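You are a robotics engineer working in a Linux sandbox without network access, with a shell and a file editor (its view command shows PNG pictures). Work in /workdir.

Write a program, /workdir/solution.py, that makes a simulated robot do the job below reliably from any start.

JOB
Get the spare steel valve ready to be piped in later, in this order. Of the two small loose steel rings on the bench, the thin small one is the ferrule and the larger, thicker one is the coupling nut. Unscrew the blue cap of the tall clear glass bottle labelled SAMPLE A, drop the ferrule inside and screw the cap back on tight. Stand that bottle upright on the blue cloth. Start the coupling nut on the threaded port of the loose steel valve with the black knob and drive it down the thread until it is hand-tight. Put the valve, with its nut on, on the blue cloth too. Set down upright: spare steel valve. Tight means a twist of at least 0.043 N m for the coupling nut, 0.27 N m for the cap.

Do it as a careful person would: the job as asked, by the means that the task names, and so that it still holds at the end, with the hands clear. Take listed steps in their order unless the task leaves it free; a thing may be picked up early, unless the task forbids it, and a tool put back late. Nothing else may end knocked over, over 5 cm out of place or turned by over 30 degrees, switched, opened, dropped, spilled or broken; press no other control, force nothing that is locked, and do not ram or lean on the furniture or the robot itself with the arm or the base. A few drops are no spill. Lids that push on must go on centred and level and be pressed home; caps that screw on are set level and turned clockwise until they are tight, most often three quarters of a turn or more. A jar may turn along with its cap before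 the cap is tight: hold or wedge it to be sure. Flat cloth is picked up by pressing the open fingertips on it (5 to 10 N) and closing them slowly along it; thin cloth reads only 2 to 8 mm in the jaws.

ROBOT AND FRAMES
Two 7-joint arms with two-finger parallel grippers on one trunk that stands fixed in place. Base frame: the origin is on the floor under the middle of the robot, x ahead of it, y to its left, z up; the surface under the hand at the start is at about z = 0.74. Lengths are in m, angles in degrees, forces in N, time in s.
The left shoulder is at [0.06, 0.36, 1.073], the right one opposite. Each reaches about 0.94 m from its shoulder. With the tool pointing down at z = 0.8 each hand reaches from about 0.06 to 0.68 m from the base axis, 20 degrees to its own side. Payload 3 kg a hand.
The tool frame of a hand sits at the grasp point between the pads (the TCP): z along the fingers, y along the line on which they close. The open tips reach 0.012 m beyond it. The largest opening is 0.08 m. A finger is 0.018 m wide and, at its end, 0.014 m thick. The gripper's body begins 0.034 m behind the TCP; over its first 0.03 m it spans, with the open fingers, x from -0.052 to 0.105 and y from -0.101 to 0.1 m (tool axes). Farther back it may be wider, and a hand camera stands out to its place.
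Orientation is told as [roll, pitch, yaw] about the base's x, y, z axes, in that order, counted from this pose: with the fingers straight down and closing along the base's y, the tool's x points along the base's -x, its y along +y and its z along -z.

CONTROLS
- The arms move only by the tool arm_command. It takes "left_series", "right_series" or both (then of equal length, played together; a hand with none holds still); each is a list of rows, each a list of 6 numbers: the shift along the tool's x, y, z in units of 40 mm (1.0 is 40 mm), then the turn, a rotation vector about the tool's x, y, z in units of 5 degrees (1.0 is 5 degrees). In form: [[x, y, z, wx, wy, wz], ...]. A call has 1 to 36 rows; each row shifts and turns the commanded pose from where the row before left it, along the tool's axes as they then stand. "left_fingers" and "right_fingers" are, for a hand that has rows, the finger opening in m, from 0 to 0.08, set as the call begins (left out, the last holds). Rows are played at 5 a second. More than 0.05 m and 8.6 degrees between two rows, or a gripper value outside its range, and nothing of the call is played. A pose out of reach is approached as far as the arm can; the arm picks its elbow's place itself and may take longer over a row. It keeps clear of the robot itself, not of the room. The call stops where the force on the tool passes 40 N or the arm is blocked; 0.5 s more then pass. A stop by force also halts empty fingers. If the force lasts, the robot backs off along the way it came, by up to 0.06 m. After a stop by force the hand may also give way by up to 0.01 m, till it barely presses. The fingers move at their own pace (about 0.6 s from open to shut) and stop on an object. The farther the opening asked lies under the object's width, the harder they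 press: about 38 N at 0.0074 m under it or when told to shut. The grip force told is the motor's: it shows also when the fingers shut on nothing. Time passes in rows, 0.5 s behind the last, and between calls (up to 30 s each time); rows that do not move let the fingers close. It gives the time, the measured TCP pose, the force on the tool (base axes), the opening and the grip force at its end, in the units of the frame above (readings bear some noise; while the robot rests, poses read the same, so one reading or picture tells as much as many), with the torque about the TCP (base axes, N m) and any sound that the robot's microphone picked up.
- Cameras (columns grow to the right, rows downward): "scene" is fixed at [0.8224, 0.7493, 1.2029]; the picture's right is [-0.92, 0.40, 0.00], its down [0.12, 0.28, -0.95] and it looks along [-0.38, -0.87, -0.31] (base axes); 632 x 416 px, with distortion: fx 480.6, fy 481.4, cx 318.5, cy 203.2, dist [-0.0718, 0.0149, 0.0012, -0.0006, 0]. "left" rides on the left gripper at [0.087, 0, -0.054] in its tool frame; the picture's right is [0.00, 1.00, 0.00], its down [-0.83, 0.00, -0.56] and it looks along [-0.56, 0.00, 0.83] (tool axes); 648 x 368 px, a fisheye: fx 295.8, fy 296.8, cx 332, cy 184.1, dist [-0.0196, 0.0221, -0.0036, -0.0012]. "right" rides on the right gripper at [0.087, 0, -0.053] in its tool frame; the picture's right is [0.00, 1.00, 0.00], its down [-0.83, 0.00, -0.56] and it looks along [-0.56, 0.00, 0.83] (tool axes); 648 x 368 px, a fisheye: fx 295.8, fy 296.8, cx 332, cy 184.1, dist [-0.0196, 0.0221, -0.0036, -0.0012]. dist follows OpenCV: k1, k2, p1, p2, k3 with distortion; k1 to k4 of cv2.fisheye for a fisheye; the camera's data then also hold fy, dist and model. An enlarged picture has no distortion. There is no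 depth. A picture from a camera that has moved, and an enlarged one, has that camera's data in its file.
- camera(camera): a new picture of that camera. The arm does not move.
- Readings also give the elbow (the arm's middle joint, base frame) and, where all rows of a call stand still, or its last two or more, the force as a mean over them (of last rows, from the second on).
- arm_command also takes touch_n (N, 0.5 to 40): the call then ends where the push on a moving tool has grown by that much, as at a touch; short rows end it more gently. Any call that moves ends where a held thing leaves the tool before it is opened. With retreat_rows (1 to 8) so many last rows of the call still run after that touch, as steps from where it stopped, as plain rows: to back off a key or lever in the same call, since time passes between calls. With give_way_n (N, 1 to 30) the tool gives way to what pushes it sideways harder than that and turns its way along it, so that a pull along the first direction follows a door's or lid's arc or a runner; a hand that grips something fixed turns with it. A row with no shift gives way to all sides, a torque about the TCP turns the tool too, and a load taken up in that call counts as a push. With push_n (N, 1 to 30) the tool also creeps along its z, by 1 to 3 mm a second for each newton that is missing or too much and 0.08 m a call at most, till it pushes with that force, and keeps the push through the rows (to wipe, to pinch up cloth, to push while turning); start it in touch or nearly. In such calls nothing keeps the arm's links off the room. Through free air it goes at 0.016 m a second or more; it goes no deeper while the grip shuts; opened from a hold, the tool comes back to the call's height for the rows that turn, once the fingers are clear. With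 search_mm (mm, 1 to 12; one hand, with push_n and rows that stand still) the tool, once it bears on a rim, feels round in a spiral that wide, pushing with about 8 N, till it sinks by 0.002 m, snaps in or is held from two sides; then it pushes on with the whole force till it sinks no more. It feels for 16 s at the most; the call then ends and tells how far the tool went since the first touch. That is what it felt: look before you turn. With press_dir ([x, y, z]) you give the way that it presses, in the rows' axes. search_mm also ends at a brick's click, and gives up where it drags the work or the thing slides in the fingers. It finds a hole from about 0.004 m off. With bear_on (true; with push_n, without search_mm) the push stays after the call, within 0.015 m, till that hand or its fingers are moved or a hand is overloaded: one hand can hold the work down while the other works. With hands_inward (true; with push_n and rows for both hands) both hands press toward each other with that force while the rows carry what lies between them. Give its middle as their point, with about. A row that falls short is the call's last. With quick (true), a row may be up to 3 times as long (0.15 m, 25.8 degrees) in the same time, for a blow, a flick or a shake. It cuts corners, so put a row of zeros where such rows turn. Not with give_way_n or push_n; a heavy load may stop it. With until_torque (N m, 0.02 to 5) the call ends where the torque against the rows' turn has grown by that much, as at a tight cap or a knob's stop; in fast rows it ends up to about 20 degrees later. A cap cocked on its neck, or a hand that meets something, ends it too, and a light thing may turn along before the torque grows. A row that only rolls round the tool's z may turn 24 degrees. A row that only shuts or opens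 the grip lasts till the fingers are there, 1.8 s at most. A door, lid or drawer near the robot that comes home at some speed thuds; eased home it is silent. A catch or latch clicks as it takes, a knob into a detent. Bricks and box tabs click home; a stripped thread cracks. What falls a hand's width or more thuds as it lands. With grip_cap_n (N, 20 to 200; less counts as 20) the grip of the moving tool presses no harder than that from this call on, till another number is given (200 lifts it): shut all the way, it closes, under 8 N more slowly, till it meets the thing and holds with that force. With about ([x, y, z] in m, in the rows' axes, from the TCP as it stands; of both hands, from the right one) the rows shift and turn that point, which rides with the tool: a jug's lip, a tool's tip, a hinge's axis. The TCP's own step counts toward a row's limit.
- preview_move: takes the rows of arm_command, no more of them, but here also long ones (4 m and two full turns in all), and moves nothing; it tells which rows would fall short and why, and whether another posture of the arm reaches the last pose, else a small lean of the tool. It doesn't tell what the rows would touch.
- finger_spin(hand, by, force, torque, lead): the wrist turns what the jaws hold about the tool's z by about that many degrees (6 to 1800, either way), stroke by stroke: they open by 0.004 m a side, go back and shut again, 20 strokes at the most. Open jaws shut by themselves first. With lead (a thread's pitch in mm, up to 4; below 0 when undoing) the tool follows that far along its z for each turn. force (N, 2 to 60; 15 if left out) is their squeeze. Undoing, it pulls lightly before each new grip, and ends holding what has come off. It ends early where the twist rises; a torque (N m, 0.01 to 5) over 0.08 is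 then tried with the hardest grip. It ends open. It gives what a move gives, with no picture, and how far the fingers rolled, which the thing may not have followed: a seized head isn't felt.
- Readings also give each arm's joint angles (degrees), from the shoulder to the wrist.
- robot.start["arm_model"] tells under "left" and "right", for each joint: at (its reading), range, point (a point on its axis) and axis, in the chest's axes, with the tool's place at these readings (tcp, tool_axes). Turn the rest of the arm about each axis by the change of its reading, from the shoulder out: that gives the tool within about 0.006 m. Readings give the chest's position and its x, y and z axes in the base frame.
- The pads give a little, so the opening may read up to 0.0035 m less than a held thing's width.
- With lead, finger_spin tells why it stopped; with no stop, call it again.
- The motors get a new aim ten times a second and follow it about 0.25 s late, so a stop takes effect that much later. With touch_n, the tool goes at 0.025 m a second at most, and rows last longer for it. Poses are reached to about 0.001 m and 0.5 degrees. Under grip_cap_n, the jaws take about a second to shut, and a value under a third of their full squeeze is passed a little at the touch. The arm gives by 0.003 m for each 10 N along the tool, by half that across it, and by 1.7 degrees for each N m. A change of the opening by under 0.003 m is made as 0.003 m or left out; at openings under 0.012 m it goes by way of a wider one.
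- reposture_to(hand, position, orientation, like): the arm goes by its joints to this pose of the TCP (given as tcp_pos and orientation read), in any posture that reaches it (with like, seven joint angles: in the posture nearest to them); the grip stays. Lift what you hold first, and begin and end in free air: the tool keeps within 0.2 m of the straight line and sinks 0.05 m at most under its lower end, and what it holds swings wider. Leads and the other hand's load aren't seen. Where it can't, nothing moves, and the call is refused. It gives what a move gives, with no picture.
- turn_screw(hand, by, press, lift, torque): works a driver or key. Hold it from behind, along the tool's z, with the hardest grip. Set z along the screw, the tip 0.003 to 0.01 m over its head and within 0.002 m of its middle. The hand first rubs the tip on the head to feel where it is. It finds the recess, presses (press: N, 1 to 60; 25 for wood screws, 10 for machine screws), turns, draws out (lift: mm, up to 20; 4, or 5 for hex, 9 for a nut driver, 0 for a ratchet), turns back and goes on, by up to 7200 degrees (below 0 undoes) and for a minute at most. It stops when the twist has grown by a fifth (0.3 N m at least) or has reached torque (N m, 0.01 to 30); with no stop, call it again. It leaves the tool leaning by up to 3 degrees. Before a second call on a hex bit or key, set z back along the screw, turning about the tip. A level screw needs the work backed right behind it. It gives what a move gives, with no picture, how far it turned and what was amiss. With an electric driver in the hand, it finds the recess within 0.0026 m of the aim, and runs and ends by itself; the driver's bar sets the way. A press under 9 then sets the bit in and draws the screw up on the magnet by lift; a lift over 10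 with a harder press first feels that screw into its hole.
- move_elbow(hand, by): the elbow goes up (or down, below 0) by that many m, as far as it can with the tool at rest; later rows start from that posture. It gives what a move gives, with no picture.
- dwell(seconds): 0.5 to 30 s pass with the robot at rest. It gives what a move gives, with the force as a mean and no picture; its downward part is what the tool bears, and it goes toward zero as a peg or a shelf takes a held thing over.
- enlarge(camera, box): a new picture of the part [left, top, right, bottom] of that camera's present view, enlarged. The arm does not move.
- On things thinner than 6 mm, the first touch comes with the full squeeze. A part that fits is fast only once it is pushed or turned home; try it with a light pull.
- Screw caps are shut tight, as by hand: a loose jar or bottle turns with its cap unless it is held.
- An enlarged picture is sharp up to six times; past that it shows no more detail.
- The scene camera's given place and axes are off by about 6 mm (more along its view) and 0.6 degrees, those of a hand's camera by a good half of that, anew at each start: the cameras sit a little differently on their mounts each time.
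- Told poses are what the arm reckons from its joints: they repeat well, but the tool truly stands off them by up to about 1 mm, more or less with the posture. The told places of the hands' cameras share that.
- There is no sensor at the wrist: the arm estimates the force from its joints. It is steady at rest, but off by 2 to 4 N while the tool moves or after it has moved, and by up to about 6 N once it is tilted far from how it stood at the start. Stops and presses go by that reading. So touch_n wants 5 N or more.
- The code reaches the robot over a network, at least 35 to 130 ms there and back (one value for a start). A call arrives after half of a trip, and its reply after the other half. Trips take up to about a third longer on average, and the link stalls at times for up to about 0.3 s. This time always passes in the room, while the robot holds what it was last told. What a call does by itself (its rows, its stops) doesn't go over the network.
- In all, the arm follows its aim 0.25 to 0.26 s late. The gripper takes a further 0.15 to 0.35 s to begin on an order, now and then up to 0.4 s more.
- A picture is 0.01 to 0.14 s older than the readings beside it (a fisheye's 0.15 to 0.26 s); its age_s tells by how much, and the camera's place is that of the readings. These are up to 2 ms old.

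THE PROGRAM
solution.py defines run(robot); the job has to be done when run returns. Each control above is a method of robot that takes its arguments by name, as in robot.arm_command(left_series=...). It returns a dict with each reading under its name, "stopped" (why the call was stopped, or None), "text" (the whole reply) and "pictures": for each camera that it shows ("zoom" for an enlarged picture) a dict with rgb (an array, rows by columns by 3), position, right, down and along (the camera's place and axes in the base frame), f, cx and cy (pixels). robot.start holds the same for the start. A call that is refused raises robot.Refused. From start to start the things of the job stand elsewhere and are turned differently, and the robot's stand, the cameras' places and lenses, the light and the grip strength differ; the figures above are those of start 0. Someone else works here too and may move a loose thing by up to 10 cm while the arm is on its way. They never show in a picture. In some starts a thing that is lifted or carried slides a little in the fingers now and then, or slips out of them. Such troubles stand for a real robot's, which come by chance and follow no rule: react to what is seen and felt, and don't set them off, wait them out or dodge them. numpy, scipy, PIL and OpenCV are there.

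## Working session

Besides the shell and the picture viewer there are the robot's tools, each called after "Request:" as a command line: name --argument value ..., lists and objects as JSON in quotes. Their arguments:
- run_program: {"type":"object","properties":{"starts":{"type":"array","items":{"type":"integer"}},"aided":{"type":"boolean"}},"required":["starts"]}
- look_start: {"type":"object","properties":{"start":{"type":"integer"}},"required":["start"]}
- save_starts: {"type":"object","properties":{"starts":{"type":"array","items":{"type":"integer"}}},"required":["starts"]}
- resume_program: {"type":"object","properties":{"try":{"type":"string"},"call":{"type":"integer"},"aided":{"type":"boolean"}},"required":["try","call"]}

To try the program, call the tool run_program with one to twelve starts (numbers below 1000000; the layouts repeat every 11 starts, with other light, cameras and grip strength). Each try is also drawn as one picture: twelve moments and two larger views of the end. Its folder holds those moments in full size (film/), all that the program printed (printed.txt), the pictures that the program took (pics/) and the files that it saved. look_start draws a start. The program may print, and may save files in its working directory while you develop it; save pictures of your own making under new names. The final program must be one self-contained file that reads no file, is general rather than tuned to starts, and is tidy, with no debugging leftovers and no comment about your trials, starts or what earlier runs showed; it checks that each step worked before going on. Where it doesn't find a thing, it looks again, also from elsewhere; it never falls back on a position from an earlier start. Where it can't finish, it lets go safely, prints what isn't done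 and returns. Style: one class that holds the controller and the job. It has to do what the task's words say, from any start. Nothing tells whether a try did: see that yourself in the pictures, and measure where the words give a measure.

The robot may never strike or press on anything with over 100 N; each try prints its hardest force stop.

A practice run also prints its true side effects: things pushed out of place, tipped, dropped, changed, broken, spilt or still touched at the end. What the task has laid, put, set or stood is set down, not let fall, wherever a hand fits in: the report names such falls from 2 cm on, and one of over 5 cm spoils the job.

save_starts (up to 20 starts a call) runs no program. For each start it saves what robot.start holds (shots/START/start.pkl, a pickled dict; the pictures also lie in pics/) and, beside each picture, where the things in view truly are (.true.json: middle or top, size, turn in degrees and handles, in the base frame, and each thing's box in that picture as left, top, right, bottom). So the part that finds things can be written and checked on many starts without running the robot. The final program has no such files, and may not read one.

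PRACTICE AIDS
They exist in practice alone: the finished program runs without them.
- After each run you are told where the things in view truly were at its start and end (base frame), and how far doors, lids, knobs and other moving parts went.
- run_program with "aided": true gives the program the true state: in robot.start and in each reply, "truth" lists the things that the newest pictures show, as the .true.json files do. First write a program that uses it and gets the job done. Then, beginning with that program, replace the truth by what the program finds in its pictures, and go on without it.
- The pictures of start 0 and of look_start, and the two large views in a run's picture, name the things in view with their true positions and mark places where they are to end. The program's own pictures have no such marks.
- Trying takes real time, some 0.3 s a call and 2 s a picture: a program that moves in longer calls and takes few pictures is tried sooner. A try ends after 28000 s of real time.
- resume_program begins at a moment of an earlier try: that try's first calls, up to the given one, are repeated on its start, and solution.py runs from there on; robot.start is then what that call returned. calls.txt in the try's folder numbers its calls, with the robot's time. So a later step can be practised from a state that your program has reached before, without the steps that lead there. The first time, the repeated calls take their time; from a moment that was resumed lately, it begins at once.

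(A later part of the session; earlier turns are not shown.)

```bash
cd /workdir && sed -n 620,1000p main.py; cat dev.py; cat b.sh
```

```text
        length = self.apart(start, middle) + self.apart(middle, goal)
        count = int(max(length / 0.015, abs(yaw - first_yaw) / 5)) + 3
        lifts = np.arange(0.012, 0.22, LAYER)
        places, axes, heights, cost = [], [], [], length
        for share in np.linspace(0, 1, count):
            place = (1 - share) ** 2 * start + 2 * share * (1 - share) * middle + share ** 2 * goal
            place[2] = BENCH + part.grip
            axes.append(self.orient(first_yaw + share * (yaw - first_yaw), grasp.lean))
            points = np.vstack([self.hand_shape(place, axes[-1], part.width),
                                self.part_shape(part, place - part.grip * UP)])
            costs = self.crowding(points + lifts[:, None, None] * UP, 0.025) + 3 * lifts
            cost += (4 * costs.min() + self.strain(place, axes[-1])) / count
            places.append(place)
            heights.append(place[2] + lifts[costs.argmin()])
        heights[0], heights[-1] = max(heights[0], start[2]), max(heights[-1], goal[2])
        for index, place in enumerate(places):
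            place[2] = np.max(heights - 0.02 * abs(np.arange(count) - index))
        return cost, list(zip(places, axes))

    def carry(self, goal, yaw):
        """Takes the held part to a TCP position."""
        part = self.held
        self.map_room(part)
        yaw = self.wrapped(yaw, self.bearing(goal) + 45)
        _, poses = min((self.route(goal, yaw, bend) for bend in (0, -0.4, 0.4, -0.8, 0.8, -1.3, 1.3)),
                       key=lambda route: route[0])
        self.go(poses[0], step=0.005)
        self.go(*poses[1:], (goal, poses[-1][1]), step=0.02)
        if not self.holds(part):
            raise RuntimeError(f"the {part.name} slipped out of the fingers")

    def plan_place(self, unwanted, turns=range(-90, 181, 30)):
        """A spot and a yaw at which to set the held part down, given a map of how unwanted each cell is."""
        part = self.held
        self.map_room(part)
        spots, costs = MAP_SPOTS[::3, ::3].reshape(-1, 3), unwanted[::3, ::3].ravel()
        options = []
        for index in np.argsort(costs)[:400]:
            spot = spots[index]
            position = spot + part.grip * UP
            cost = costs[index] + 2 * self.crowding(self.part_shape(part, spot), 0.03)
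            for turn in turns:
                yaw = self.bearing(spot) + turn
                axes = self.orient(yaw, self.grasp.lean)
                crowding = self.crowding(self.hand_shape(position, axes, self.opening_for(part)))
                options.append((cost + 2 * crowding + self.strain(position, axes) + abs(yaw - self.yaw()) / 3000,
                                index, yaw))
        _, index, yaw = min(options)
        return spots[index], yaw

    def put_down(self, spot, yaw):
        """Carries the held part to a spot, lowers it until it stands, lets go and backs off."""
        part, axes = self.held, self.orient(yaw, self.grasp.lean)
        position = spot + part.grip * UP
        self.carry(position + 0.012 * UP, yaw)
        if self.touch_down((position - 0.01 * UP, axes)) is None:
            raise RuntimeError(f"the {part.name} found nothing to stand on")
        self.let_go()

    def let_go(self):
        part, self.held = self.held, None
        position, axes = self.pose()
        part.spot = np.array([*position[:2], BENCH])
        if part.grip < 0.016:
            self.move((position + 0.001 * UP, axes))
        self.grip(self.opening_for(part), grip_cap_n=200)
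        self.go((position + 0.005 * UP, axes), (position - HOVER * axes[:, 2], axes), step=0.015)

    def take_upright(self, part, turn=90):
        """Picks a ring with the fingers straight down; one that lies too far out is first brought nearer."""
        for _ in range(3):
            self.pick(part, turn)
            if not self.grasp.lean:
                return
            beyond = np.maximum(self.apart(MAP_SPOTS, SHOULDERS["right"]) - 0.76, 0)
            self.put_down(*self.plan_place(self.apart(MAP_SPOTS, part.spot) + 10 * beyond, turns=[180]))
        raise RuntimeError(f"the {part.name} cannot be taken from above")

    def off_the_bare_bench(self, part):
        """A map of how unfit each cell is for standing a part on the bench."""
        near_edge = np.maximum(self.cloth_middle()[0] - 0.03 - MAP_SPOTS[..., 0], 0)
        far_back = np.maximum(MAP_SPOTS[..., 0] - self.cloth_middle()[0] - 0.08, 0)
        return (5 * np.maximum(part.radius + 0.01 - self.bare, 0) + far_back
                + 20 * (near_edge + np.maximum(self.cloth + 0.055, 0)))

    # ------------------------------------------------------------------ steadying with the left hand

    def side_hold_at(self, part, spot, heading):
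        """The left hand's poses for holding a part from the side: coming in, standing off, and holding."""
        height, lean, back, opening = (0.057, 88, 0.07, WIDE_OPEN) if part is self.bottle else (0.076, 94, 0.05, 0.05)
        ahead, axes = self.toward(heading), self.orient(heading + 180, lean)
        entry = (spot - (back + 0.03) * ahead + 0.26 * UP, self.orient(heading + 180, 80))
        return SimpleNamespace(spot=spot, heading=heading, opening=opening, entry=entry,
                               stand_off=(spot - back * ahead + height * UP, axes),
                               hold=(spot - 0.0045 * ahead + height * UP, axes))

    def plan_workplace(self, part, *ignored):
        """The side hold on bare bench at which both hands have the most room, and how crowded that is."""
        self.map_room(part, *ignored)
        unwanted = self.off_the_bare_bench(part) + 0.3 * self.apart(MAP_SPOTS, part.spot)
        unwanted += 3 * np.maximum(self.apart(MAP_SPOTS, self.cloth_middle()) - 0.3, 0) * (part is self.bottle)
        spots, costs = MAP_SPOTS[::5, ::5].reshape(-1, 3), unwanted[::5, ::5].ravel()
        options = []
        for index, swing in itertools.product(np.argsort(costs)[:350], (14, 24, 34)):
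            spot = spots[index]
            side = self.side_hold_at(part, spot, self.bearing(spot, "left") - swing)
            position, axes = spot + part.grip * UP, self.orient(side.heading + 180)
            if self.stretch(*side.hold, "left") > 0.69 or self.strain(position, axes) > 0:
                continue
            crowding = self.crowding(np.vstack([
                self.part_shape(part, spot), self.hand_shape(position, axes, WIDE_OPEN),
                *(self.hand_shape(*pose, side.opening, "left") for pose in (side.stand_off, side.hold))]), 0.05)
            options.append((costs[index] + 2 * crowding + abs(swing - 24) / 500, crowding, side))
        for _, crowding, side in sorted(options, key=lambda option: option[0])[:10]:
            if self.reaches(side.entry, side.stand_off, side.hold, hand="left"):
                return side, crowding
        raise RuntimeError(f"there is no room to work on the {part.name}")

    def watch(self, part, heading):
        """Looks at a part that should not have moved far, from the side opposite the left hand."""
        axes = self.orient(heading + 180)
        position = part.spot + (part.grip + HOVER) * UP
        if self.apart(self.pose()[0], position) > 0.02:
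            self.go(*self.way_to(position, axes), opening=WIDE_OPEN)
        else:
            self.go((position, axes), opening=WIDE_OPEN)
        spot = self.sighting(part, part.spot)
        if spot is None:
            raise RuntimeError(f"the {part.name} is not where it should be")
        part.spot = spot

    def steady(self, part, heading):
        """Takes hold of a standing part with the left hand."""
        self.watch(part, heading)
        self.side_hold = side = self.side_hold_at(part, part.spot, heading)
        self.go(side.entry, hand="left", opening=side.opening)
        self.go(side.stand_off, hand="left", step=0.015, touch_n=10)
        self.watch(part, heading)
        self.side_hold = side = self.side_hold_at(part, part.spot, heading)
        self.go(side.stand_off, side.hold, hand="left", step=0.005, touch_n=8)
        width = self.grip(0.0, "left")
        if abs(width - (0.069 if part is self.bottle else 0.023)) > 0.005:
            raise RuntimeError(f"the left hand missed the {part.name}")
        self.watch(part, heading)
        self.steadied = part

    def withdraw_left(self):
        """Lets go with the left hand and takes it to rest."""
        side, self.side_hold, self.steadied = self.side_hold, None, None
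        if side is not None:
            self.grip(side.opening, "left")
            self.move(side.stand_off, hand="left", step=0.008)
            self.move(side.entry, hand="left", step=0.025)
        self.go((REST["left"], self.orient(0)), hand="left", opening=WIDE_OPEN)

    # ------------------------------------------------------------------ threads

    def regrip(self, part, position, yaw):
        self.grip(part.width + 0.013)
        self.go((position, self.orient(yaw)), within=0.001)
        self.grip(0.0)
        if not self.holds(part):
            raise RuntimeError(f"the jaws lost the {part.name}")

    def seat(self, part, rim, depth):
        """Sets the held cap or nut over a thread whose top is at rim, and feels it down; gives the TCP's place."""
        yaw = self.side_hold.heading + 180
        on_rim = rim + (self.grasp.position[2] - BENCH) * UP
        self.carry(on_rim + 0.02 * UP, yaw)
        self.go((on_rim + 0.006 * UP, self.orient(yaw)), step=0.005, touch_n=8)
        self.touch_down((on_rim - (depth + 0.004) * UP, self.orient(yaw)))
        if self.pose()[0][2] > on_rim[2] - 0.65 * depth:
            self.play("right", [[0.0] * 6] * 3, push_n=8, search_mm=4)
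        if self.pose()[0][2] > on_rim[2] - 0.65 * depth:
            raise RuntimeError(f"the {part.name} did not go over the thread")
        self.held = part.spot = None
        return on_rim - depth * UP

    def screw_down(self, part, position, sweep, pitch, torque):
        """Turns a seated cap or nut clockwise until it twice resists the torque; gives how far it went."""
        turned, resisted = 0.0, False
        while turned < 1100:
            self.regrip(part, position - pitch * min(turned, 450) / 360 * UP, self.side_hold.heading + 180 + sweep / 2)
            stopped, angle = self.twist(30 if resisted else sweep, pace=2 if resisted else 5, push_n=5,
                                        until_torque=torque)
            turned += angle
            if resisted and stopped:
                return turned
            resisted = bool(stopped)
        raise RuntimeError(f"the {part.name} does not get tight")

    # ------------------------------------------------------------------ the job

    def survey(self):
        self.withdraw_left()
        self.views = self.survey_views()
        self.calibrate(self.views)
        for part in (self.bottle, self.valve, self.nut, self.ferrule):
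            part.spot = next(iter(self.candidates(part, self.views, np.array([0.62, -0.18]), 0.44)), None)
        self.map_cloth(self.views)
        self.map_bare(self.views)
        self.map_relief(self.views)

    def shift(self, part, spot, rotation=0.0):
        """Moves a standing part to a spot and, if the grasp is an upright one, turns it."""
        self.pick(part, 45 - rotation / 2)
        swing = self.bearing(spot) - self.bearing(part.spot)
        if self.grasp.lean:
            rotation = swing
        self.put_down(spot, np.clip(self.yaw() + rotation, self.bearing(spot) - 100, self.bearing(spot) + 195))

    def hold_bottle(self):
        self.hover_over(self.bottle)
        side, crowding = self.plan_workplace(self.bottle)
        if crowding > 0.15 and self.valve.spot is not None:
            side, _ = self.plan_workplace(self.bottle, self.valve)
            in_the_way = np.vstack([self.hand_shape(*side.stand_off, WIDE_OPEN, "left"), side.spot])
            taken = np.zeros(self.bare.shape, bool)
            taken[self.cells(in_the_way)] = True
            near = np.maximum(self.valve.radius + 0.09 - CELL * ndimage.distance_transform_edt(~taken), 0)
            self.pick(self.valve)
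            unwanted = self.off_the_bare_bench(self.valve) + 10 * near + self.apart(MAP_SPOTS, self.valve.spot)
            self.put_down(*self.plan_place(unwanted))
        self.shift(self.bottle, side.spot)
        self.steady(self.bottle, side.heading)

    def open_bottle(self):
        cap, middle = self.cap, self.side_hold.heading + 180
        self.watch(self.bottle, self.side_hold.heading)
        position = self.bottle.spot + self.bottle.grip * UP
        self.go((position, self.orient(middle - 55)), step=0.01, touch_n=8, opening=self.opening_for(cap))
        for stroke in range(9):
            self.regrip(cap, position, middle - 55)
            self.twist(-110, rise=0.0012)
            position = position + 0.0012 * (stroke < 4) * UP
            if stroke >= 3:
                axes = self.orient(middle + 55)
                if not self.move((position + 0.03 * UP, axes), step=0.002, touch_n=7):
                    break
                self.move((position, axes), step=0.003)
        else:
            raise RuntimeError("the cap does not come off")
        self.bottle.edges = MOUTH_EDGES
        self.held, cap.spot = cap, self.bottle.spot
        self.grasp = SimpleNamespace(position=self.bottle.spot + cap.grip * UP, lean=0)

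    def park_cap(self):
        if self.held:
            unwanted = self.off_the_bare_bench(self.cap) + abs(self.apart(MAP_SPOTS, self.bottle.spot) - 0.13)
            self.put_down(*self.plan_place(unwanted))

    def bottle_floor(self):
        """The inside of the open bottle's floor, seen straight down through its mouth."""
        spot, axes = self.bottle.spot, self.orient(self.side_hold.heading + 180, 20)
        self.go(*self.way_to(spot + 0.27 * UP - axes @ (self.lens.mount + self.mount_error[:3]), axes), within=0.001)
        spots = self.patch(spot, 0.03, 0.0005)
        floor = self.plan_view(self.close_view(spot + 0.01 * UP, 0.06), spots, 0.01)
        return cv2.GaussianBlur(floor.min(2).astype(float), (0, 0), 2) * (self.apart(spots, spot) < 0.027)

    def drop_ferrule(self):
        self.watch(self.bottle, self.side_hold.heading)
        empty = self.bottle_floor()
        self.take_upright(self.ferrule)
        yaw = self.side_hold.heading + 180
        over_mouth = self.bottle.spot + (0.139 + self.grasp.position[2] - BENCH) * UP
        self.carry(over_mouth + 0.02 * UP, yaw)
        self.go((over_mouth, self.orient(yaw)), step=0.004, within=0.0008, touch_n=8)
        self.grip(self.opening_for(self.ferrule))
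        self.held, self.ferrule.spot = None, self.bottle.spot
        brighter = self.bottle_floor() > 1.25 * empty + 10
        if brighter.sum() < 250:
            raise RuntimeError("the ferrule is not to be seen in the bottle")
        self.ferrule.spot = None

    def close_bottle(self):
        self.take_upright(self.cap)
        position = self.seat(self.cap, self.bottle.spot + 0.136 * UP, 0.016)
        if self.screw_down(self.cap, position, 110, 0.004, 0.45) < 180:
            raise RuntimeError("the cap jammed on the thread")
        self.bottle.edges = CAPPED_EDGES
        self.grip(self.opening_for(self.cap))
        self.watch(self.bottle, self.side_hold.heading)
        self.withdraw_left()

    def on_cloth(self, part):
        self.hover_over(part)
        self.map_cloth(self.views_about(self.cloth_middle(), turns=(20, 100)))
        return self.cloth[self.cells(part.spot)] > 0.045

    def stand_on_cloth(self, part, offset):
        self.pick(part)
        unwanted = (2 * self.apart(MAP_SPOTS, self.cloth_middle() + offset)
                    + 20 * np.maximum(0.06 - self.cloth, 0))
        self.put_down(*self.plan_place(unwanted))
        if not self.on_cloth(part):
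            raise RuntimeError(f"the {part.name} is not well on the cloth")

    def stand_bottle(self):
        self.stand_on_cloth(self.bottle, np.array([0.05, 0.05, 0.0]))

    def hold_valve(self):
        """Stands the valve at a workplace with its knob and clamp out of the left hand's way, and steadies it."""
        self.hover_over(self.valve)
        side, _ = self.plan_workplace(self.valve)
        for _ in range(4):
            rotation = self.wrapped(side.heading + 65 - self.knob_heading())
            if abs(rotation) < 30 and self.apart(self.valve.spot, side.spot) < 0.012:
                return self.steady(self.valve, side.heading)
            self.shift(self.valve, side.spot, rotation)
        raise RuntimeError("the valve cannot be brought round")

    def fit_nut(self):
        self.take_upright(self.nut)
        position = self.seat(self.nut, self.valve.spot + 0.1 * UP, 0.009)
        if self.screw_down(self.nut, position, 70, 0.003, 0.3) < 180:
            raise RuntimeError("the nut jammed on the thread")
        self.valve.edges, self.valve.width, self.valve.grip = FITTED_EDGES, self.nut.width, 0.102
        self.grip(self.opening_for(self.nut))
        self.watch(self.valve, self.side_hold.heading)
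        self.withdraw_left()

    def stand_valve(self):
        self.stand_on_cloth(self.valve, np.array([-0.04, -0.04, 0.0]))

    def finish(self):
        if not self.on_cloth(self.bottle):
            self.stand_bottle()
        self.go(*self.way_to(REST["right"], self.orient(45)))

    def recover(self):
        """Brings the hands into a state from which the step can begin anew."""
        if self.held and not self.holds(self.held):
            self.held.spot, self.held = np.array([*self.pose()[0][:2], BENCH]), None
        if self.held:
            position, axes = self.pose()
            self.move((position + 0.012 * UP, axes), step=0.004)
            self.put_down(np.array([*self.grasp.position[:2], BENCH]), self.yaw())
        position, axes = self.pose()
        self.grip(min(WIDE_OPEN, max(self.state["right_grip_width"] + 0.015, 0.05)), grip_cap_n=200)
        if position[2] < TRAVEL_HEIGHT - 0.05:
            self.move((position - 0.05 * axes[:, 2], axes), step=0.015)
        if self.side_hold and not self.steadied:
            self.withdraw_left()

    def attempt(self, step, tries=4):
        for remaining in range(tries - 1, -1, -1):
            try:
                return step()
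            except (RuntimeError, self.robot.Refused):
                self.recover()
                if not remaining:
                    raise

    def run(self):
        steps = [(self.survey, "look over the bench"),
                 (self.hold_bottle, "take hold of the bottle"),
                 (self.open_bottle, "unscrew the cap"),
                 (self.park_cap, "lay the cap aside"),
                 (self.drop_ferrule, "drop the ferrule into the bottle"),
                 (self.close_bottle, "screw the cap on tight"),
                 (self.stand_bottle, "stand the bottle on the cloth"),
                 (self.hold_valve, "take hold of the valve"),
                 (self.fit_nut, "screw the nut onto the valve"),
                 (self.stand_valve, "stand the valve on the cloth"),
                 (self.finish, "check that the bottle is still on the cloth")]
        for index, (step, _) in enumerate(steps):
            try:
                self.attempt(step)
            except (RuntimeError, self.robot.Refused) as trouble:
                print(f"Stopped: {trouble}. Not done: " + "; ".join(words for _, words in steps[index:]) + ".")
                return
        print("Done.")


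def run(robot):
    ValveJob(robot).run()


# ======================= development only =======================
import pickle, time, traceback, sys


class Dev(ValveJob):
    def __init__(s, robot):
        s.f = open('log.txt', 'w'); s.n = 0; s.T = {}; s.store = []; s.t0 = time.time(); s.npic = 0
        super().__init__(robot)

    def log(s, *a):
        print(f"[{s.state['time_s']:.0f} #{s.n}]", *a, file=s.f, flush=True)

    def call(s, control, **k):
        o = super().call(control, **k); s.n += 1
        if control in ('camera', 'enlarge'):
            s.npic += 1
            for t in o.get('truth') or []: s.T[t['name']] = t
        if control == 'arm_command':
            h = 'right' if 'right_series' in k else 'left'; L = s.state
            opt = {a.replace(h + '_', ''): (round(b, 3) if isinstance(b, float) else b) for a, b in k.items() if 'series' not in a}
            ex = [l for l in o['text'].split('\n') if not l.startswith(('left_', 'right_', 'chest', 'time_s', 'stopped')) and 'joints allow' not in l and l.strip()]
            s.log('  ', h[0].upper(), len(k[h + '_series']), opt or '', L[h + '_tcp_pos'], L[h + '_orientation'], 'F', L[h + '_wrist_force'], 'Tz', L[h + '_torque'][2], 'w', L[h + '_grip_width'], 'STOP ' + o['stopped'][:110] if o['stopped'] else '', ' | '.join(ex)[:200])
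        return o

    def reaches(s, *p, hand='right'):
        r = super().reaches(*p, hand=hand); s.n += 1
        if not r: s.log('NOT REACHED', hand, np.round(p[-1][0], 3), s.robot.preview_move(**{hand + '_series': s.rows(hand, p, .1, 25)[:36]})['text'][:200]); s.n += 1
        return r

    def edge_score(s, view, edges, spots, blur):
        r = super().edge_score(view, edges, spots, blur)
        if blur == 1.0: s.scores.append(round(float(r.max()), 2))
        return r

    def close_view(s, point, reach):
        v = super().close_view(point, reach); s.store.append((s.tag, np.array(point), v)); return v

    tag = ''
    scores = []
    NAMES = dict(bottle='lab bottle', cap='cap', ferrule='steel ferrule', nut='coupling nut', valve='spare angle valve')

    def sighting(s, part, guess):
        s.scores = []; s.tag = part.name + str(len(part.edges))
        r = super().sighting(part, guess); t = s.T.get(s.NAMES[part.name])
        s.log('SIGHT', part.name, 'pic', s.npic, s.scores, None if r is None else np.round(r[:2], 4), 'moved', None if r is None else np.round((r - guess)[:2] * 1e3, 1), 'true', t and (t['centre'], t.get('tilt')))
        s.tag = ''
        return r

    def candidates(s, part, *a):
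        t = time.time(); r = super().candidates(part, *a); s.log('CAND', part.name, np.round(r, 3).tolist(), round(time.time() - t, 1)); return r

    def knob_heading(s):
        s.tag = 'knob'; r = super().knob_heading(); k, v = s.T.get('spare valve knob'), s.T.get('spare angle valve')
        s.log('KNOB pic', s.npic, round(r), k and v and round(np.degrees(np.arctan2(k['centre'][1] - v['centre'][1], k['centre'][0] - v['centre'][0])))); return r

    def plan_grasp(s, part, spot, turn):
        g = super().plan_grasp(part, spot, turn)
        s.log('GRASP', part.name, g and (np.round(g.position, 3), 'turn', round(s.swing_and_yaw(g.position, g.axes)[1] - s.bearing(spot)), 'lean', g.lean, 'short', round(g.short, 4), 'crowd', round(float(s.crowding(s.hand_shape(g.position, g.axes, s.opening_for(part)))), 2))); return g

    def plan_workplace(s, part, *a):
        side, c = super().plan_workplace(part, *a)
        s.log('WORK', part.name, np.round(side.spot[:2], 3), 'L0', np.round((side.spot - s.cloth_middle())[:2] + [.417, .148], 3), 'heading', round(side.heading), 'crowd', round(float(c), 2)); return side, c

    def plan_place(s, *a, **k):
        t = time.time(); r = super().plan_place(*a, **k); s.log('PLACE', s.held.name, np.round(r[0][:2], 3), round(r[1]), round(time.time() - t, 1)); return r

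    def in_hand(s, when):
        p, R = s.pose(); part = s.held; s.tag = 'hand_' + part.name; s.T.pop(s.NAMES[part.name], None); s.close_view(p, .04); s.tag = ''; t = s.T.get(s.NAMES[part.name])
        s.log('INHAND', when, part.name, 'pic', s.npic, t and (np.round((np.array(t['centre']) - p) @ R * 1e3, 1), 'tilt', t.get('tilt')), s.state['right_grip_width'])

    def pick(s, *a):
        super().pick(*a); s.in_hand('pick')

    def carry(s, *a):
        super().carry(*a); s.in_hand('carry')

    floor = None

    def bottle_floor(s):
        s.tag = 'floor'; r = super().bottle_floor()
        if s.floor is not None: s.log('FLOOR', (r > 1.25 * s.floor + 10).sum())
        s.floor = r; return r

    def screw_down(s, part, *a):
        r = super().screw_down(part, *a); s.log('TURNED', part.name, round(r)); return r

    def calibrate(s, views):
        super().calibrate(views); s.log('CAL', len(views), np.round(s.mount_error[:3] * 1e3, 1), np.degrees(s.mount_error[3:]).round(2))

    def attempt(s, step, *a, **k):
        def wrapped():
            s.log('STEP', step.__name__, round(time.time() - s.t0))
            try:
                return step()
            except Exception as e:
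                s.log('TROUBLE', step.__name__, repr(e)[:200]); print('trouble', s.n, step.__name__, str(e)[:110]); raise
        r = super().attempt(wrapped, *a, **k)
        s.dump(step.__name__)
        return r

    def dump(s, name):
        keep = {k: v for k, v in s.__dict__.items() if k not in ('robot', 'f', 'state', 'store', 'room', 'views')}
        pickle.dump(keep, open(f'after_{name}.pkl', 'wb')); s.log('DUMP', name)
        if name == 'survey': pickle.dump(s.views, open('views.pkl', 'wb'))


def run(robot):
    d = Dev(robot)
    try:
        d.run()
    except Exception:
        d.log(traceback.format_exc()); print(traceback.format_exc()[-600:])
    pickle.dump(d.store, open('store.pkl', 'wb')); d.log('END', round(time.time() - d.t0))


def resumed(robot, run_name, after):
    d = Dev.__new__(Dev)
    d.__dict__.update(pickle.load(open(f'/workdir/runs/{run_name}/after_{after}.pkl', 'rb')))
    d.robot = robot; d.state = dict(robot.start); d.f = open('log.txt', 'w'); d.store = []; d.t0 = time.time(); d.npic = 0; d.room = None
    return d
#!/bin/bash
cd /workdir; cat main.py dev.py $1 > solution.py; python -c "import ast;ast.parse(open('solution.py').read())"
```

```bash
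cd /workdir && for s in 13 14 17; do echo == $s; grep -v "^\[[0-9]* #[0-9]*\]    " runs/024_start$s/log.txt | grep -v DUMP | cut -c1-260 | tail -42; done
```

```text
== 13
[0 #0] STEP survey 0
[45 #41] CAL 10 [ 3.4  5.  -2.1] [-0.27  0.    0.34]
[45 #41] CAND bottle [[0.515, -0.231, 0.74], [0.705, 0.153, 0.74], [0.642, 0.135, 0.74]] 3.9
[45 #41] CAND valve [[0.308, -0.192, 0.74], [0.837, -0.191, 0.74], [0.723, 0.13, 0.74]] 12.9
[45 #41] CAND nut [[0.85, -0.217, 0.74], [0.291, -0.258, 0.74], [0.286, -0.116, 0.74]] 15.3
[45 #41] CAND ferrule [[0.727, -0.149, 0.74], [0.284, -0.108, 0.74], [0.286, -0.264, 0.74]] 13.5
[45 #41] STEP hold_bottle 96
[45 #42] GRASP bottle (array([ 0.515, -0.231,  0.874]), 'turn', 90, 'lean', 0, 'short', 0.0, 'crowd', 0.0)
[75 #45] SIGHT bottle pic 11 [0.79] [ 0.512 -0.233] moved [-2.5 -1.5] true ([0.513, -0.234, 0.808], 0)
[75 #46] WORK bottle [ 0.44 -0.08] L0 [ 0.489 -0.033] heading -73 crowd 0.0
[75 #47] GRASP bottle (array([ 0.512, -0.233,  0.874]), 'turn', 45, 'lean', 0, 'short', 0.0, 'crowd', 0.0)
[80 #50] SIGHT bottle pic 12 [0.69] [ 0.5136 -0.2326] moved [1.6 0.4] true ([0.513, -0.234, 0.808], 0)
[88 #55] INHAND pick bottle pic 13 (array([ 1.6,  0.5, 65.4]), 'tilt', 0) 0.0464
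[94 #59] INHAND carry bottle pic 14 (array([ 2. ,  0.4, 65.5]), 'tilt', 0) 0.0464
[103 #65] SIGHT bottle pic 15 [0.7] [ 0.4362 -0.0789] moved [-3.6  1.3] true ([0.438, -0.08, 0.808], 0)
[120 #70] SIGHT bottle pic 16 [0.74] [ 0.4366 -0.0797] moved [ 0.4 -0.8] true ([0.438, -0.08, 0.808], 0)
[128 #75] SIGHT bottle pic 17 [0.71] [ 0.4363 -0.0794] moved [-0.4  0.3] true ([0.437, -0.08, 0.808], 0)
[128 #75] STEP open_bottle 170
[130 #78] SIGHT bottle pic 18 [0.73] [ 0.4362 -0.0793] moved [-0.  0.] true ([0.437, -0.08, 0.808], 0)
[183 #97] STEP park_cap 251
[183 #97] PLACE cap [ 0.48  -0.208] 140 0.8
[195 #101] INHAND carry cap pic 19 (array([-0.5, -0.4,  5.6]), 'tilt', 0) 0.0467
[201 #104] STEP drop_ferrule 277
[205 #107] SIGHT bottle pic 20 [0.83] [ 0.4368 -0.0791] moved [0.6 0.2] true ([0.437, -0.08, 0.808], 0)
[209 #110] TROUBLE drop_ferrule RuntimeError('the right hand fell short')
[211 #111] STEP drop_ferrule 292
[215 #114] SIGHT bottle pic 21 [0.85] [ 0.4368 -0.0794] moved [-0.  -0.2] true ([0.437, -0.08, 0.808], 0)
[219 #117] TROUBLE drop_ferrule RuntimeError('the right hand fell short')
[220 #118] STEP drop_ferrule 307
[223 #121] SIGHT bottle pic 22 [0.88] [ 0.4369 -0.0788] moved [0.1 0.5] true ([0.437, -0.08, 0.808], 0)
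[227 #124] TROUBLE drop_ferrule RuntimeError('the right hand fell short')
[228 #125] STEP drop_ferrule 319
[231 #128] SIGHT bottle pic 23 [0.84] [ 0.4369 -0.0796] moved [-0.  -0.7] true ([0.437, -0.08, 0.808], 0)
[235 #131] TROUBLE drop_ferrule RuntimeError('the right hand fell short')
[236 #132] END 330
== 14
[401 #237] GRASP valve (array([ 0.301, -0.27 ,  0.838]), 'turn', 30, 'lean', 26, 'short', 0.0, 'crowd', 0.0)
[405 #240] SIGHT valve pic 37 [0.53] [ 0.3003 -0.2706] moved [-0.2 -0.2] true ([0.299, -0.269, 0.79], 0)
[405 #241] NOT REACHED left [ 0.44  -0.376  0.816] left hand would fall short: row 7, 8, 9, 10, 11 (row 7: the arm would meet the other arm; short by 0.099 m and 16.0 degrees; another posture of the arm reaches the last pose)
[405 #243] NOT REACHED left [ 0.42  -0.376  0.816] left hand would fall short: row 7, 8, 9, 10, 11 (row 7: the arm would meet the other arm; short by 0.094 m and 15.0 degrees; another posture of the arm reaches the last pose)
[405 #245] NOT REACHED left [ 0.46  -0.376  0.816] left hand would fall short: row 7, 8, 9, 10, 11 (row 7: the arm would meet the other arm; short by 0.098 m and 16.0 degrees; another posture of the arm reaches the last pose)
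[405 #247] NOT REACHED left [ 0.441 -0.376  0.816] left hand would fall short: row 7, 8, 9, 10, 11 (row 7: the arm would meet the other arm; short by 0.09 m and 13.0 degrees; another posture of the arm reaches the last pose)
[405 #249] NOT REACHED left [ 0.421 -0.376  0.816] left hand would fall short: row 7, 8, 9, 10, 11 (row 7: the arm would meet the other arm; short by 0.093 m and 14.0 degrees; another posture of the arm reaches the last pose)
[405 #251] NOT REACHED left [ 0.46  -0.376  0.816] left hand would fall short: row 7, 8, 9, 10, 11 (row 7: the arm would meet the other arm; short by 0.088 m and 13.0 degrees; another posture of the arm reaches the last pose)
[405 #253] NOT REACHED left [ 0.48  -0.376  0.816] left hand would fall short: row 7, 8, 9, 10, 11 (row 7: the arm would meet the other arm; short by 0.098 m and 16.0 degrees; another posture of the arm reaches the last pose)
[405 #255] NOT REACHED left [ 0.419 -0.376  0.816] left hand would fall short: row 7, 8, 9, 10, 11 (row 7: the arm would meet the other arm; short by 0.09 m and 15.0 degrees; another posture of the arm reaches the last pose)
[405 #257] NOT REACHED left [ 0.479 -0.376  0.816] left hand would fall short: row 6, 7, 8, 9, 10, 11 (row 6: the arm would meet the other arm; short by 0.014 m and 2.0 degrees; another posture of the arm reaches the last pose)
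[405 #259] NOT REACHED left [0.357 0.223 0.816] left hand would fall short: row 6, 7, 8, 9, 10, 11, 12 (row 6: joint 2, 4 at its end (1 is at the shoulder); short by 0.025 m and 16.0 degrees; another posture of the arm reaches the last pose)
[405 #260] TROUBLE hold_valve RuntimeError('there is no room to work on the valve')
[409 #262] STEP hold_valve 637
[409 #263] GRASP valve (array([ 0.3  , -0.271,  0.838]), 'turn', 30, 'lean', 26, 'short', 0.0, 'crowd', 0.0)
[413 #266] SIGHT valve pic 38 [0.52] [ 0.3003 -0.2706] moved [-0. -0.] true ([0.299, -0.269, 0.79], 0)
[413 #267] NOT REACHED left [ 0.44  -0.376  0.816] left hand would fall short: row 7, 8, 9, 10, 11 (row 7: the arm would meet the other arm; short by 0.098 m and 16.0 degrees; another posture of the arm reaches the last pose)
[413 #269] NOT REACHED left [ 0.42  -0.376  0.816] left hand would fall short: row 7, 8, 9, 10, 11 (row 7: the arm would meet the other arm; short by 0.093 m and 15.0 degrees; another posture of the arm reaches the last pose)
[413 #271] NOT REACHED left [ 0.46  -0.376  0.816] left hand would fall short: row 7, 8, 9, 10, 11 (row 7: the arm would meet the other arm; short by 0.096 m and 16.0 degrees; another posture of the arm reaches the last pose)
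[413 #273] NOT REACHED left [ 0.441 -0.376  0.816] left hand would fall short: row 7, 8, 9, 10, 11 (row 7: the arm would meet the other arm; short by 0.089 m and 13.0 degrees; another posture of the arm reaches the last pose)
[413 #275] NOT REACHED left [ 0.421 -0.376  0.816] left hand would fall short: row 7, 8, 9, 10, 11 (row 7: the arm would meet the other arm; short by 0.092 m and 13.0 degrees; another posture of the arm reaches the last pose)
[413 #277] NOT REACHED left [ 0.46  -0.376  0.816] left hand would fall short: row 7, 8, 9, 10, 11 (row 7: the arm would meet the other arm; short by 0.086 m and 13.0 degrees; another posture of the arm reaches the last pose)
[413 #279] NOT REACHED left [ 0.48  -0.376  0.816] left hand would fall short: row 7, 8, 9, 10, 11 (row 7: the arm would meet the other arm; short by 0.097 m and 16.0 degrees; another posture of the arm reaches the last pose)
[413 #281] NOT REACHED left [ 0.419 -0.376  0.816] left hand would fall short: row 7, 8, 9, 10, 11 (row 7: the arm would meet the other arm; short by 0.09 m and 15.0 degrees; another posture of the arm reaches the last pose)
[413 #283] NOT REACHED left [ 0.479 -0.376  0.816] left hand would fall short: row 6, 7, 8, 9, 10, 11 (row 6: the arm would meet the other arm; short by 0.012 m and 2.0 degrees; another posture of the arm reaches the last pose)
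[413 #285] NOT REACHED left [0.357 0.223 0.816] left hand would fall short: row 6, 7, 8, 9, 10, 11, 12 (row 6: joint 2, 4 at its end (1 is at the shoulder); short by 0.025 m and 16.0 degrees; another posture of the arm reaches the last pose)
[413 #286] TROUBLE hold_valve RuntimeError('there is no room to work on the valve')
[417 #288] STEP hold_valve 650
[417 #289] GRASP valve (array([ 0.3  , -0.271,  0.838]), 'turn', 30, 'lean', 26, 'short', 0.0, 'crowd', 0.0)
[421 #292] SIGHT valve pic 39 [0.51] [ 0.3003 -0.27  ] moved [-0.1  0.6] true ([0.299, -0.269, 0.79], 0)
[421 #293] NOT REACHED left [ 0.44  -0.376  0.816] left hand would fall short: row 7, 8, 9, 10, 11 (row 7: the arm would meet the other arm; short by 0.096 m and 16.0 degrees; another posture of the arm reaches the last pose)
[421 #295] NOT REACHED left [ 0.42  -0.376  0.816] left hand would fall short: row 7, 8, 9, 10, 11 (row 7: the arm would meet the other arm; short by 0.091 m and 15.0 degrees; another posture of the arm reaches the last pose)
[421 #297] NOT REACHED left [ 0.46  -0.376  0.816] left hand would fall short: row 7, 8, 9, 10, 11 (row 7: the arm would meet the other arm; short by 0.096 m and 16.0 degrees; another posture of the arm reaches the last pose)
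[421 #299] NOT REACHED left [ 0.441 -0.376  0.816] left hand would fall short: row 7, 8, 9, 10, 11 (row 7: the arm would meet the other arm; short by 0.089 m and 13.0 degrees; another posture of the arm reaches the last pose)
[421 #301] NOT REACHED left [ 0.421 -0.376  0.816] left hand would fall short: row 7, 8, 9, 10, 11 (row 7: the arm would meet the other arm; short by 0.092 m and 13.0 degrees; another posture of the arm reaches the last pose)
[421 #303] NOT REACHED left [ 0.46  -0.376  0.816] left hand would fall short: row 7, 8, 9, 10, 11 (row 7: the arm would meet the other arm; short by 0.086 m and 13.0 degrees; another posture of the arm reaches the last pose)
[421 #305] NOT REACHED left [ 0.48  -0.376  0.816] left hand would fall short: row 7, 8, 9, 10, 11 (row 7: the arm would meet the other arm; short by 0.097 m and 16.0 degrees; another posture of the arm reaches the last pose)
[421 #307] NOT REACHED left [ 0.419 -0.376  0.816] left hand would fall short: row 7, 8, 9, 10, 11 (row 7: the arm would meet the other arm; short by 0.088 m and 15.0 degrees; another posture of the arm reaches the last pose)
[421 #309] NOT REACHED left [ 0.479 -0.376  0.816] left hand would fall short: row 6, 7, 8, 9, 10, 11 (row 6: the arm would meet the other arm; short by 0.012 m and 2.0 degrees; another posture of the arm reaches the last pose)
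[421 #311] NOT REACHED left [0.357 0.223 0.816] left hand would fall short: row 6, 7, 8, 9, 10, 11, 12 (row 6: joint 2, 4 at its end (1 is at the shoulder); short by 0.025 m and 16.0 degrees; another posture of the arm reaches the last pose)
[421 #312] TROUBLE hold_valve RuntimeError('there is no room to work on the valve')
[425 #314] END 662
== 17
[77 #67] GRASP bottle (array([ 0.586, -0.384,  0.874]), 'turn', 90, 'lean', 0, 'short', 0.0, 'crowd', 0.0)
[80 #70] SIGHT bottle pic 12 [0.77] [ 0.5854 -0.3831] moved [-0.2  0.5] true ([0.587, -0.384, 0.808], 0)
[80 #71] NOT REACHED left [0.417 0.144 0.797] left hand would fall short: row 6, 7, 8, 9, 10, 11, 12, 13 (row 6: joint 4 at its end (1 is at the shoulder); short by 0.014 m and 7.0 degrees; another posture of the arm reaches the last pose)
[80 #73] NOT REACHED left [0.398 0.144 0.797] left hand would fall short: row 6, 7, 8, 9, 10, 11, 12, 13 (row 6: joint 2, 4 at its end (1 is at the shoulder); short by 0.016 m and 8.0 degrees; another posture of the arm reaches the last pose)
[80 #75] NOT REACHED left [0.437 0.164 0.797] left hand would fall short: row 6, 7, 8, 9, 10, 11, 12, 13 (row 6: joint 4 at its end (1 is at the shoulder); short by 0.013 m and 7.0 degrees; another posture of the arm reaches the last pose)
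[80 #77] NOT REACHED left [0.417 0.164 0.797] left hand would fall short: row 6, 7, 8, 9, 10, 11, 12, 13 (row 6: joint 4 at its end (1 is at the shoulder); short by 0.016 m and 9.0 degrees; another posture of the arm reaches the last pose)
[80 #79] NOT REACHED left [0.397 0.164 0.797] left hand would fall short: row 6, 7, 8, 9, 10, 11, 12, 13 (row 6: joint 2, 4 at its end (1 is at the shoulder); short by 0.018 m and 9.0 degrees; another posture of the arm reaches the last pose)
[80 #81] NOT REACHED left [0.437 0.183 0.797] left hand would fall short: row 6, 7, 8, 9, 10, 11, 12, 13 (row 6: joint 4 at its end (1 is at the shoulder); short by 0.015 m and 9.0 degrees; another posture of the arm reaches the last pose)
[80 #83] NOT REACHED left [0.417 0.183 0.797] left hand would fall short: row 6, 7, 8, 9, 10, 11, 12, 13 (row 6: joint 2, 4 at its end (1 is at the shoulder); short by 0.018 m and 10.0 degrees; another posture of the arm reaches the last pose)
[80 #85] NOT REACHED left [0.397 0.184 0.797] left hand would fall short: row 6, 7, 8, 9, 10, 11, 12, 13 (row 6: joint 2, 4 at its end (1 is at the shoulder); short by 0.019 m and 11.0 degrees; another posture of the arm reaches the last pose)
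[80 #87] NOT REACHED left [0.437 0.203 0.797] left hand would fall short: row 6, 7, 8, 9, 10, 11, 12, 13 (row 6: joint 4 at its end (1 is at the shoulder); short by 0.017 m and 11.0 degrees; another posture of the arm reaches the last pose)
[80 #89] NOT REACHED left [0.417 0.203 0.797] left hand would fall short: row 6, 7, 8, 9, 10, 11, 12, 13 (row 6: joint 2, 4 at its end (1 is at the shoulder); short by 0.019 m and 12.0 degrees; another posture of the arm reaches the last pose)
[80 #90] TROUBLE hold_bottle RuntimeError('there is no room to work on the bottle')
[84 #91] STEP hold_bottle 116
[84 #92] GRASP bottle (array([ 0.585, -0.383,  0.874]), 'turn', 90, 'lean', 0, 'short', 0.0, 'crowd', 0.0)
[87 #95] SIGHT bottle pic 13 [0.77] [ 0.5855 -0.3835] moved [ 0.  -0.3] true ([0.587, -0.384, 0.808], 0)
[87 #96] NOT REACHED left [0.417 0.144 0.797] left hand would fall short: row 6, 7, 8, 9, 10, 11, 12, 13 (row 6: joint 4 at its end (1 is at the shoulder); short by 0.014 m and 7.0 degrees; another posture of the arm reaches the last pose)
[87 #98] NOT REACHED left [0.398 0.144 0.797] left hand would fall short: row 6, 7, 8, 9, 10, 11, 12, 13 (row 6: joint 2, 4 at its end (1 is at the shoulder); short by 0.016 m and 8.0 degrees; another posture of the arm reaches the last pose)
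[87 #100] NOT REACHED left [0.437 0.164 0.797] left hand would fall short: row 6, 7, 8, 9, 10, 11, 12, 13 (row 6: joint 4 at its end (1 is at the shoulder); short by 0.013 m and 7.0 degrees; another posture of the arm reaches the last pose)
[87 #102] NOT REACHED left [0.417 0.164 0.797] left hand would fall short: row 6, 7, 8, 9, 10, 11, 12, 13 (row 6: joint 4 at its end (1 is at the shoulder); short by 0.016 m and 9.0 degrees; another posture of the arm reaches the last pose)
[87 #104] NOT REACHED left [0.397 0.164 0.797] left hand would fall short: row 6, 7, 8, 9, 10, 11, 12, 13 (row 6: joint 2, 4 at its end (1 is at the shoulder); short by 0.018 m and 9.0 degrees; another posture of the arm reaches the last pose)
[87 #106] NOT REACHED left [0.437 0.183 0.797] left hand would fall short: row 6, 7, 8, 9, 10, 11, 12, 13 (row 6: joint 4 at its end (1 is at the shoulder); short by 0.015 m and 9.0 degrees; another posture of the arm reaches the last pose)
[87 #108] NOT REACHED left [0.417 0.183 0.797] left hand would fall short: row 6, 7, 8, 9, 10, 11, 12, 13 (row 6: joint 2, 4 at its end (1 is at the shoulder); short by 0.018 m and 10.0 degrees; another posture of the arm reaches the last pose)
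[87 #110] NOT REACHED left [0.397 0.184 0.797] left hand would fall short: row 6, 7, 8, 9, 10, 11, 12, 13 (row 6: joint 2, 4 at its end (1 is at the shoulder); short by 0.019 m and 11.0 degrees; another posture of the arm reaches the last pose)
[87 #112] NOT REACHED left [0.437 0.203 0.797] left hand would fall short: row 6, 7, 8, 9, 10, 11, 12, 13 (row 6: joint 4 at its end (1 is at the shoulder); short by 0.017 m and 11.0 degrees; another posture of the arm reaches the last pose)
[87 #114] NOT REACHED left [0.417 0.203 0.797] left hand would fall short: row 6, 7, 8, 9, 10, 11, 12, 13 (row 6: joint 2, 4 at its end (1 is at the shoulder); short by 0.019 m and 12.0 degrees; another posture of the arm reaches the last pose)
[87 #115] TROUBLE hold_bottle RuntimeError('there is no room to work on the bottle')
[91 #116] STEP hold_bottle 126
[91 #117] GRASP bottle (array([ 0.585, -0.383,  0.874]), 'turn', 90, 'lean', 0, 'short', 0.0, 'crowd', 0.0)
[94 #120] SIGHT bottle pic 14 [0.76] [ 0.5856 -0.3835] moved [ 0.1 -0. ] true ([0.587, -0.384, 0.808], 0)
[94 #121] NOT REACHED left [0.417 0.144 0.797] left hand would fall short: row 6, 7, 8, 9, 10, 11, 12, 13 (row 6: joint 4 at its end (1 is at the shoulder); short by 0.014 m and 7.0 degrees; another posture of the arm reaches the last pose)
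[94 #123] NOT REACHED left [0.398 0.144 0.797] left hand would fall short: row 6, 7, 8, 9, 10, 11, 12, 13 (row 6: joint 2, 4 at its end (1 is at the shoulder); short by 0.016 m and 8.0 degrees; another posture of the arm reaches the last pose)
[94 #125] NOT REACHED left [0.437 0.164 0.797] left hand would fall short: row 6, 7, 8, 9, 10, 11, 12, 13 (row 6: joint 4 at its end (1 is at the shoulder); short by 0.013 m and 7.0 degrees; another posture of the arm reaches the last pose)
[94 #127] NOT REACHED left [0.417 0.164 0.797] left hand would fall short: row 6, 7, 8, 9, 10, 11, 12, 13 (row 6: joint 4 at its end (1 is at the shoulder); short by 0.016 m and 9.0 degrees; another posture of the arm reaches the last pose)
[94 #129] NOT REACHED left [0.397 0.164 0.797] left hand would fall short: row 6, 7, 8, 9, 10, 11, 12, 13 (row 6: joint 2, 4 at its end (1 is at the shoulder); short by 0.018 m and 9.0 degrees; another posture of the arm reaches the last pose)
[94 #131] NOT REACHED left [0.437 0.183 0.797] left hand would fall short: row 6, 7, 8, 9, 10, 11, 12, 13 (row 6: joint 4 at its end (1 is at the shoulder); short by 0.014 m and 9.0 degrees; another posture of the arm reaches the last pose)
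[94 #133] NOT REACHED left [0.417 0.183 0.797] left hand would fall short: row 6, 7, 8, 9, 10, 11, 12, 13 (row 6: joint 2, 4 at its end (1 is at the shoulder); short by 0.018 m and 10.0 degrees; another posture of the arm reaches the last pose)
[94 #135] NOT REACHED left [0.397 0.184 0.797] left hand would fall short: row 6, 7, 8, 9, 10, 11, 12, 13 (row 6: joint 2, 4 at its end (1 is at the shoulder); short by 0.019 m and 11.0 degrees; another posture of the arm reaches the last pose)
[94 #137] NOT REACHED left [0.437 0.203 0.797] left hand would fall short: row 6, 7, 8, 9, 10, 11, 12, 13 (row 6: joint 4 at its end (1 is at the shoulder); short by 0.017 m and 11.0 degrees; another posture of the arm reaches the last pose)
[94 #139] NOT REACHED left [0.417 0.203 0.797] left hand would fall short: row 6, 7, 8, 9, 10, 11, 12, 13 (row 6: joint 2, 4 at its end (1 is at the shoulder); short by 0.019 m and 12.0 degrees; another posture of the arm reaches the last pose)
[94 #140] TROUBLE hold_bottle RuntimeError('there is no room to work on the bottle')
[98 #141] END 136
```

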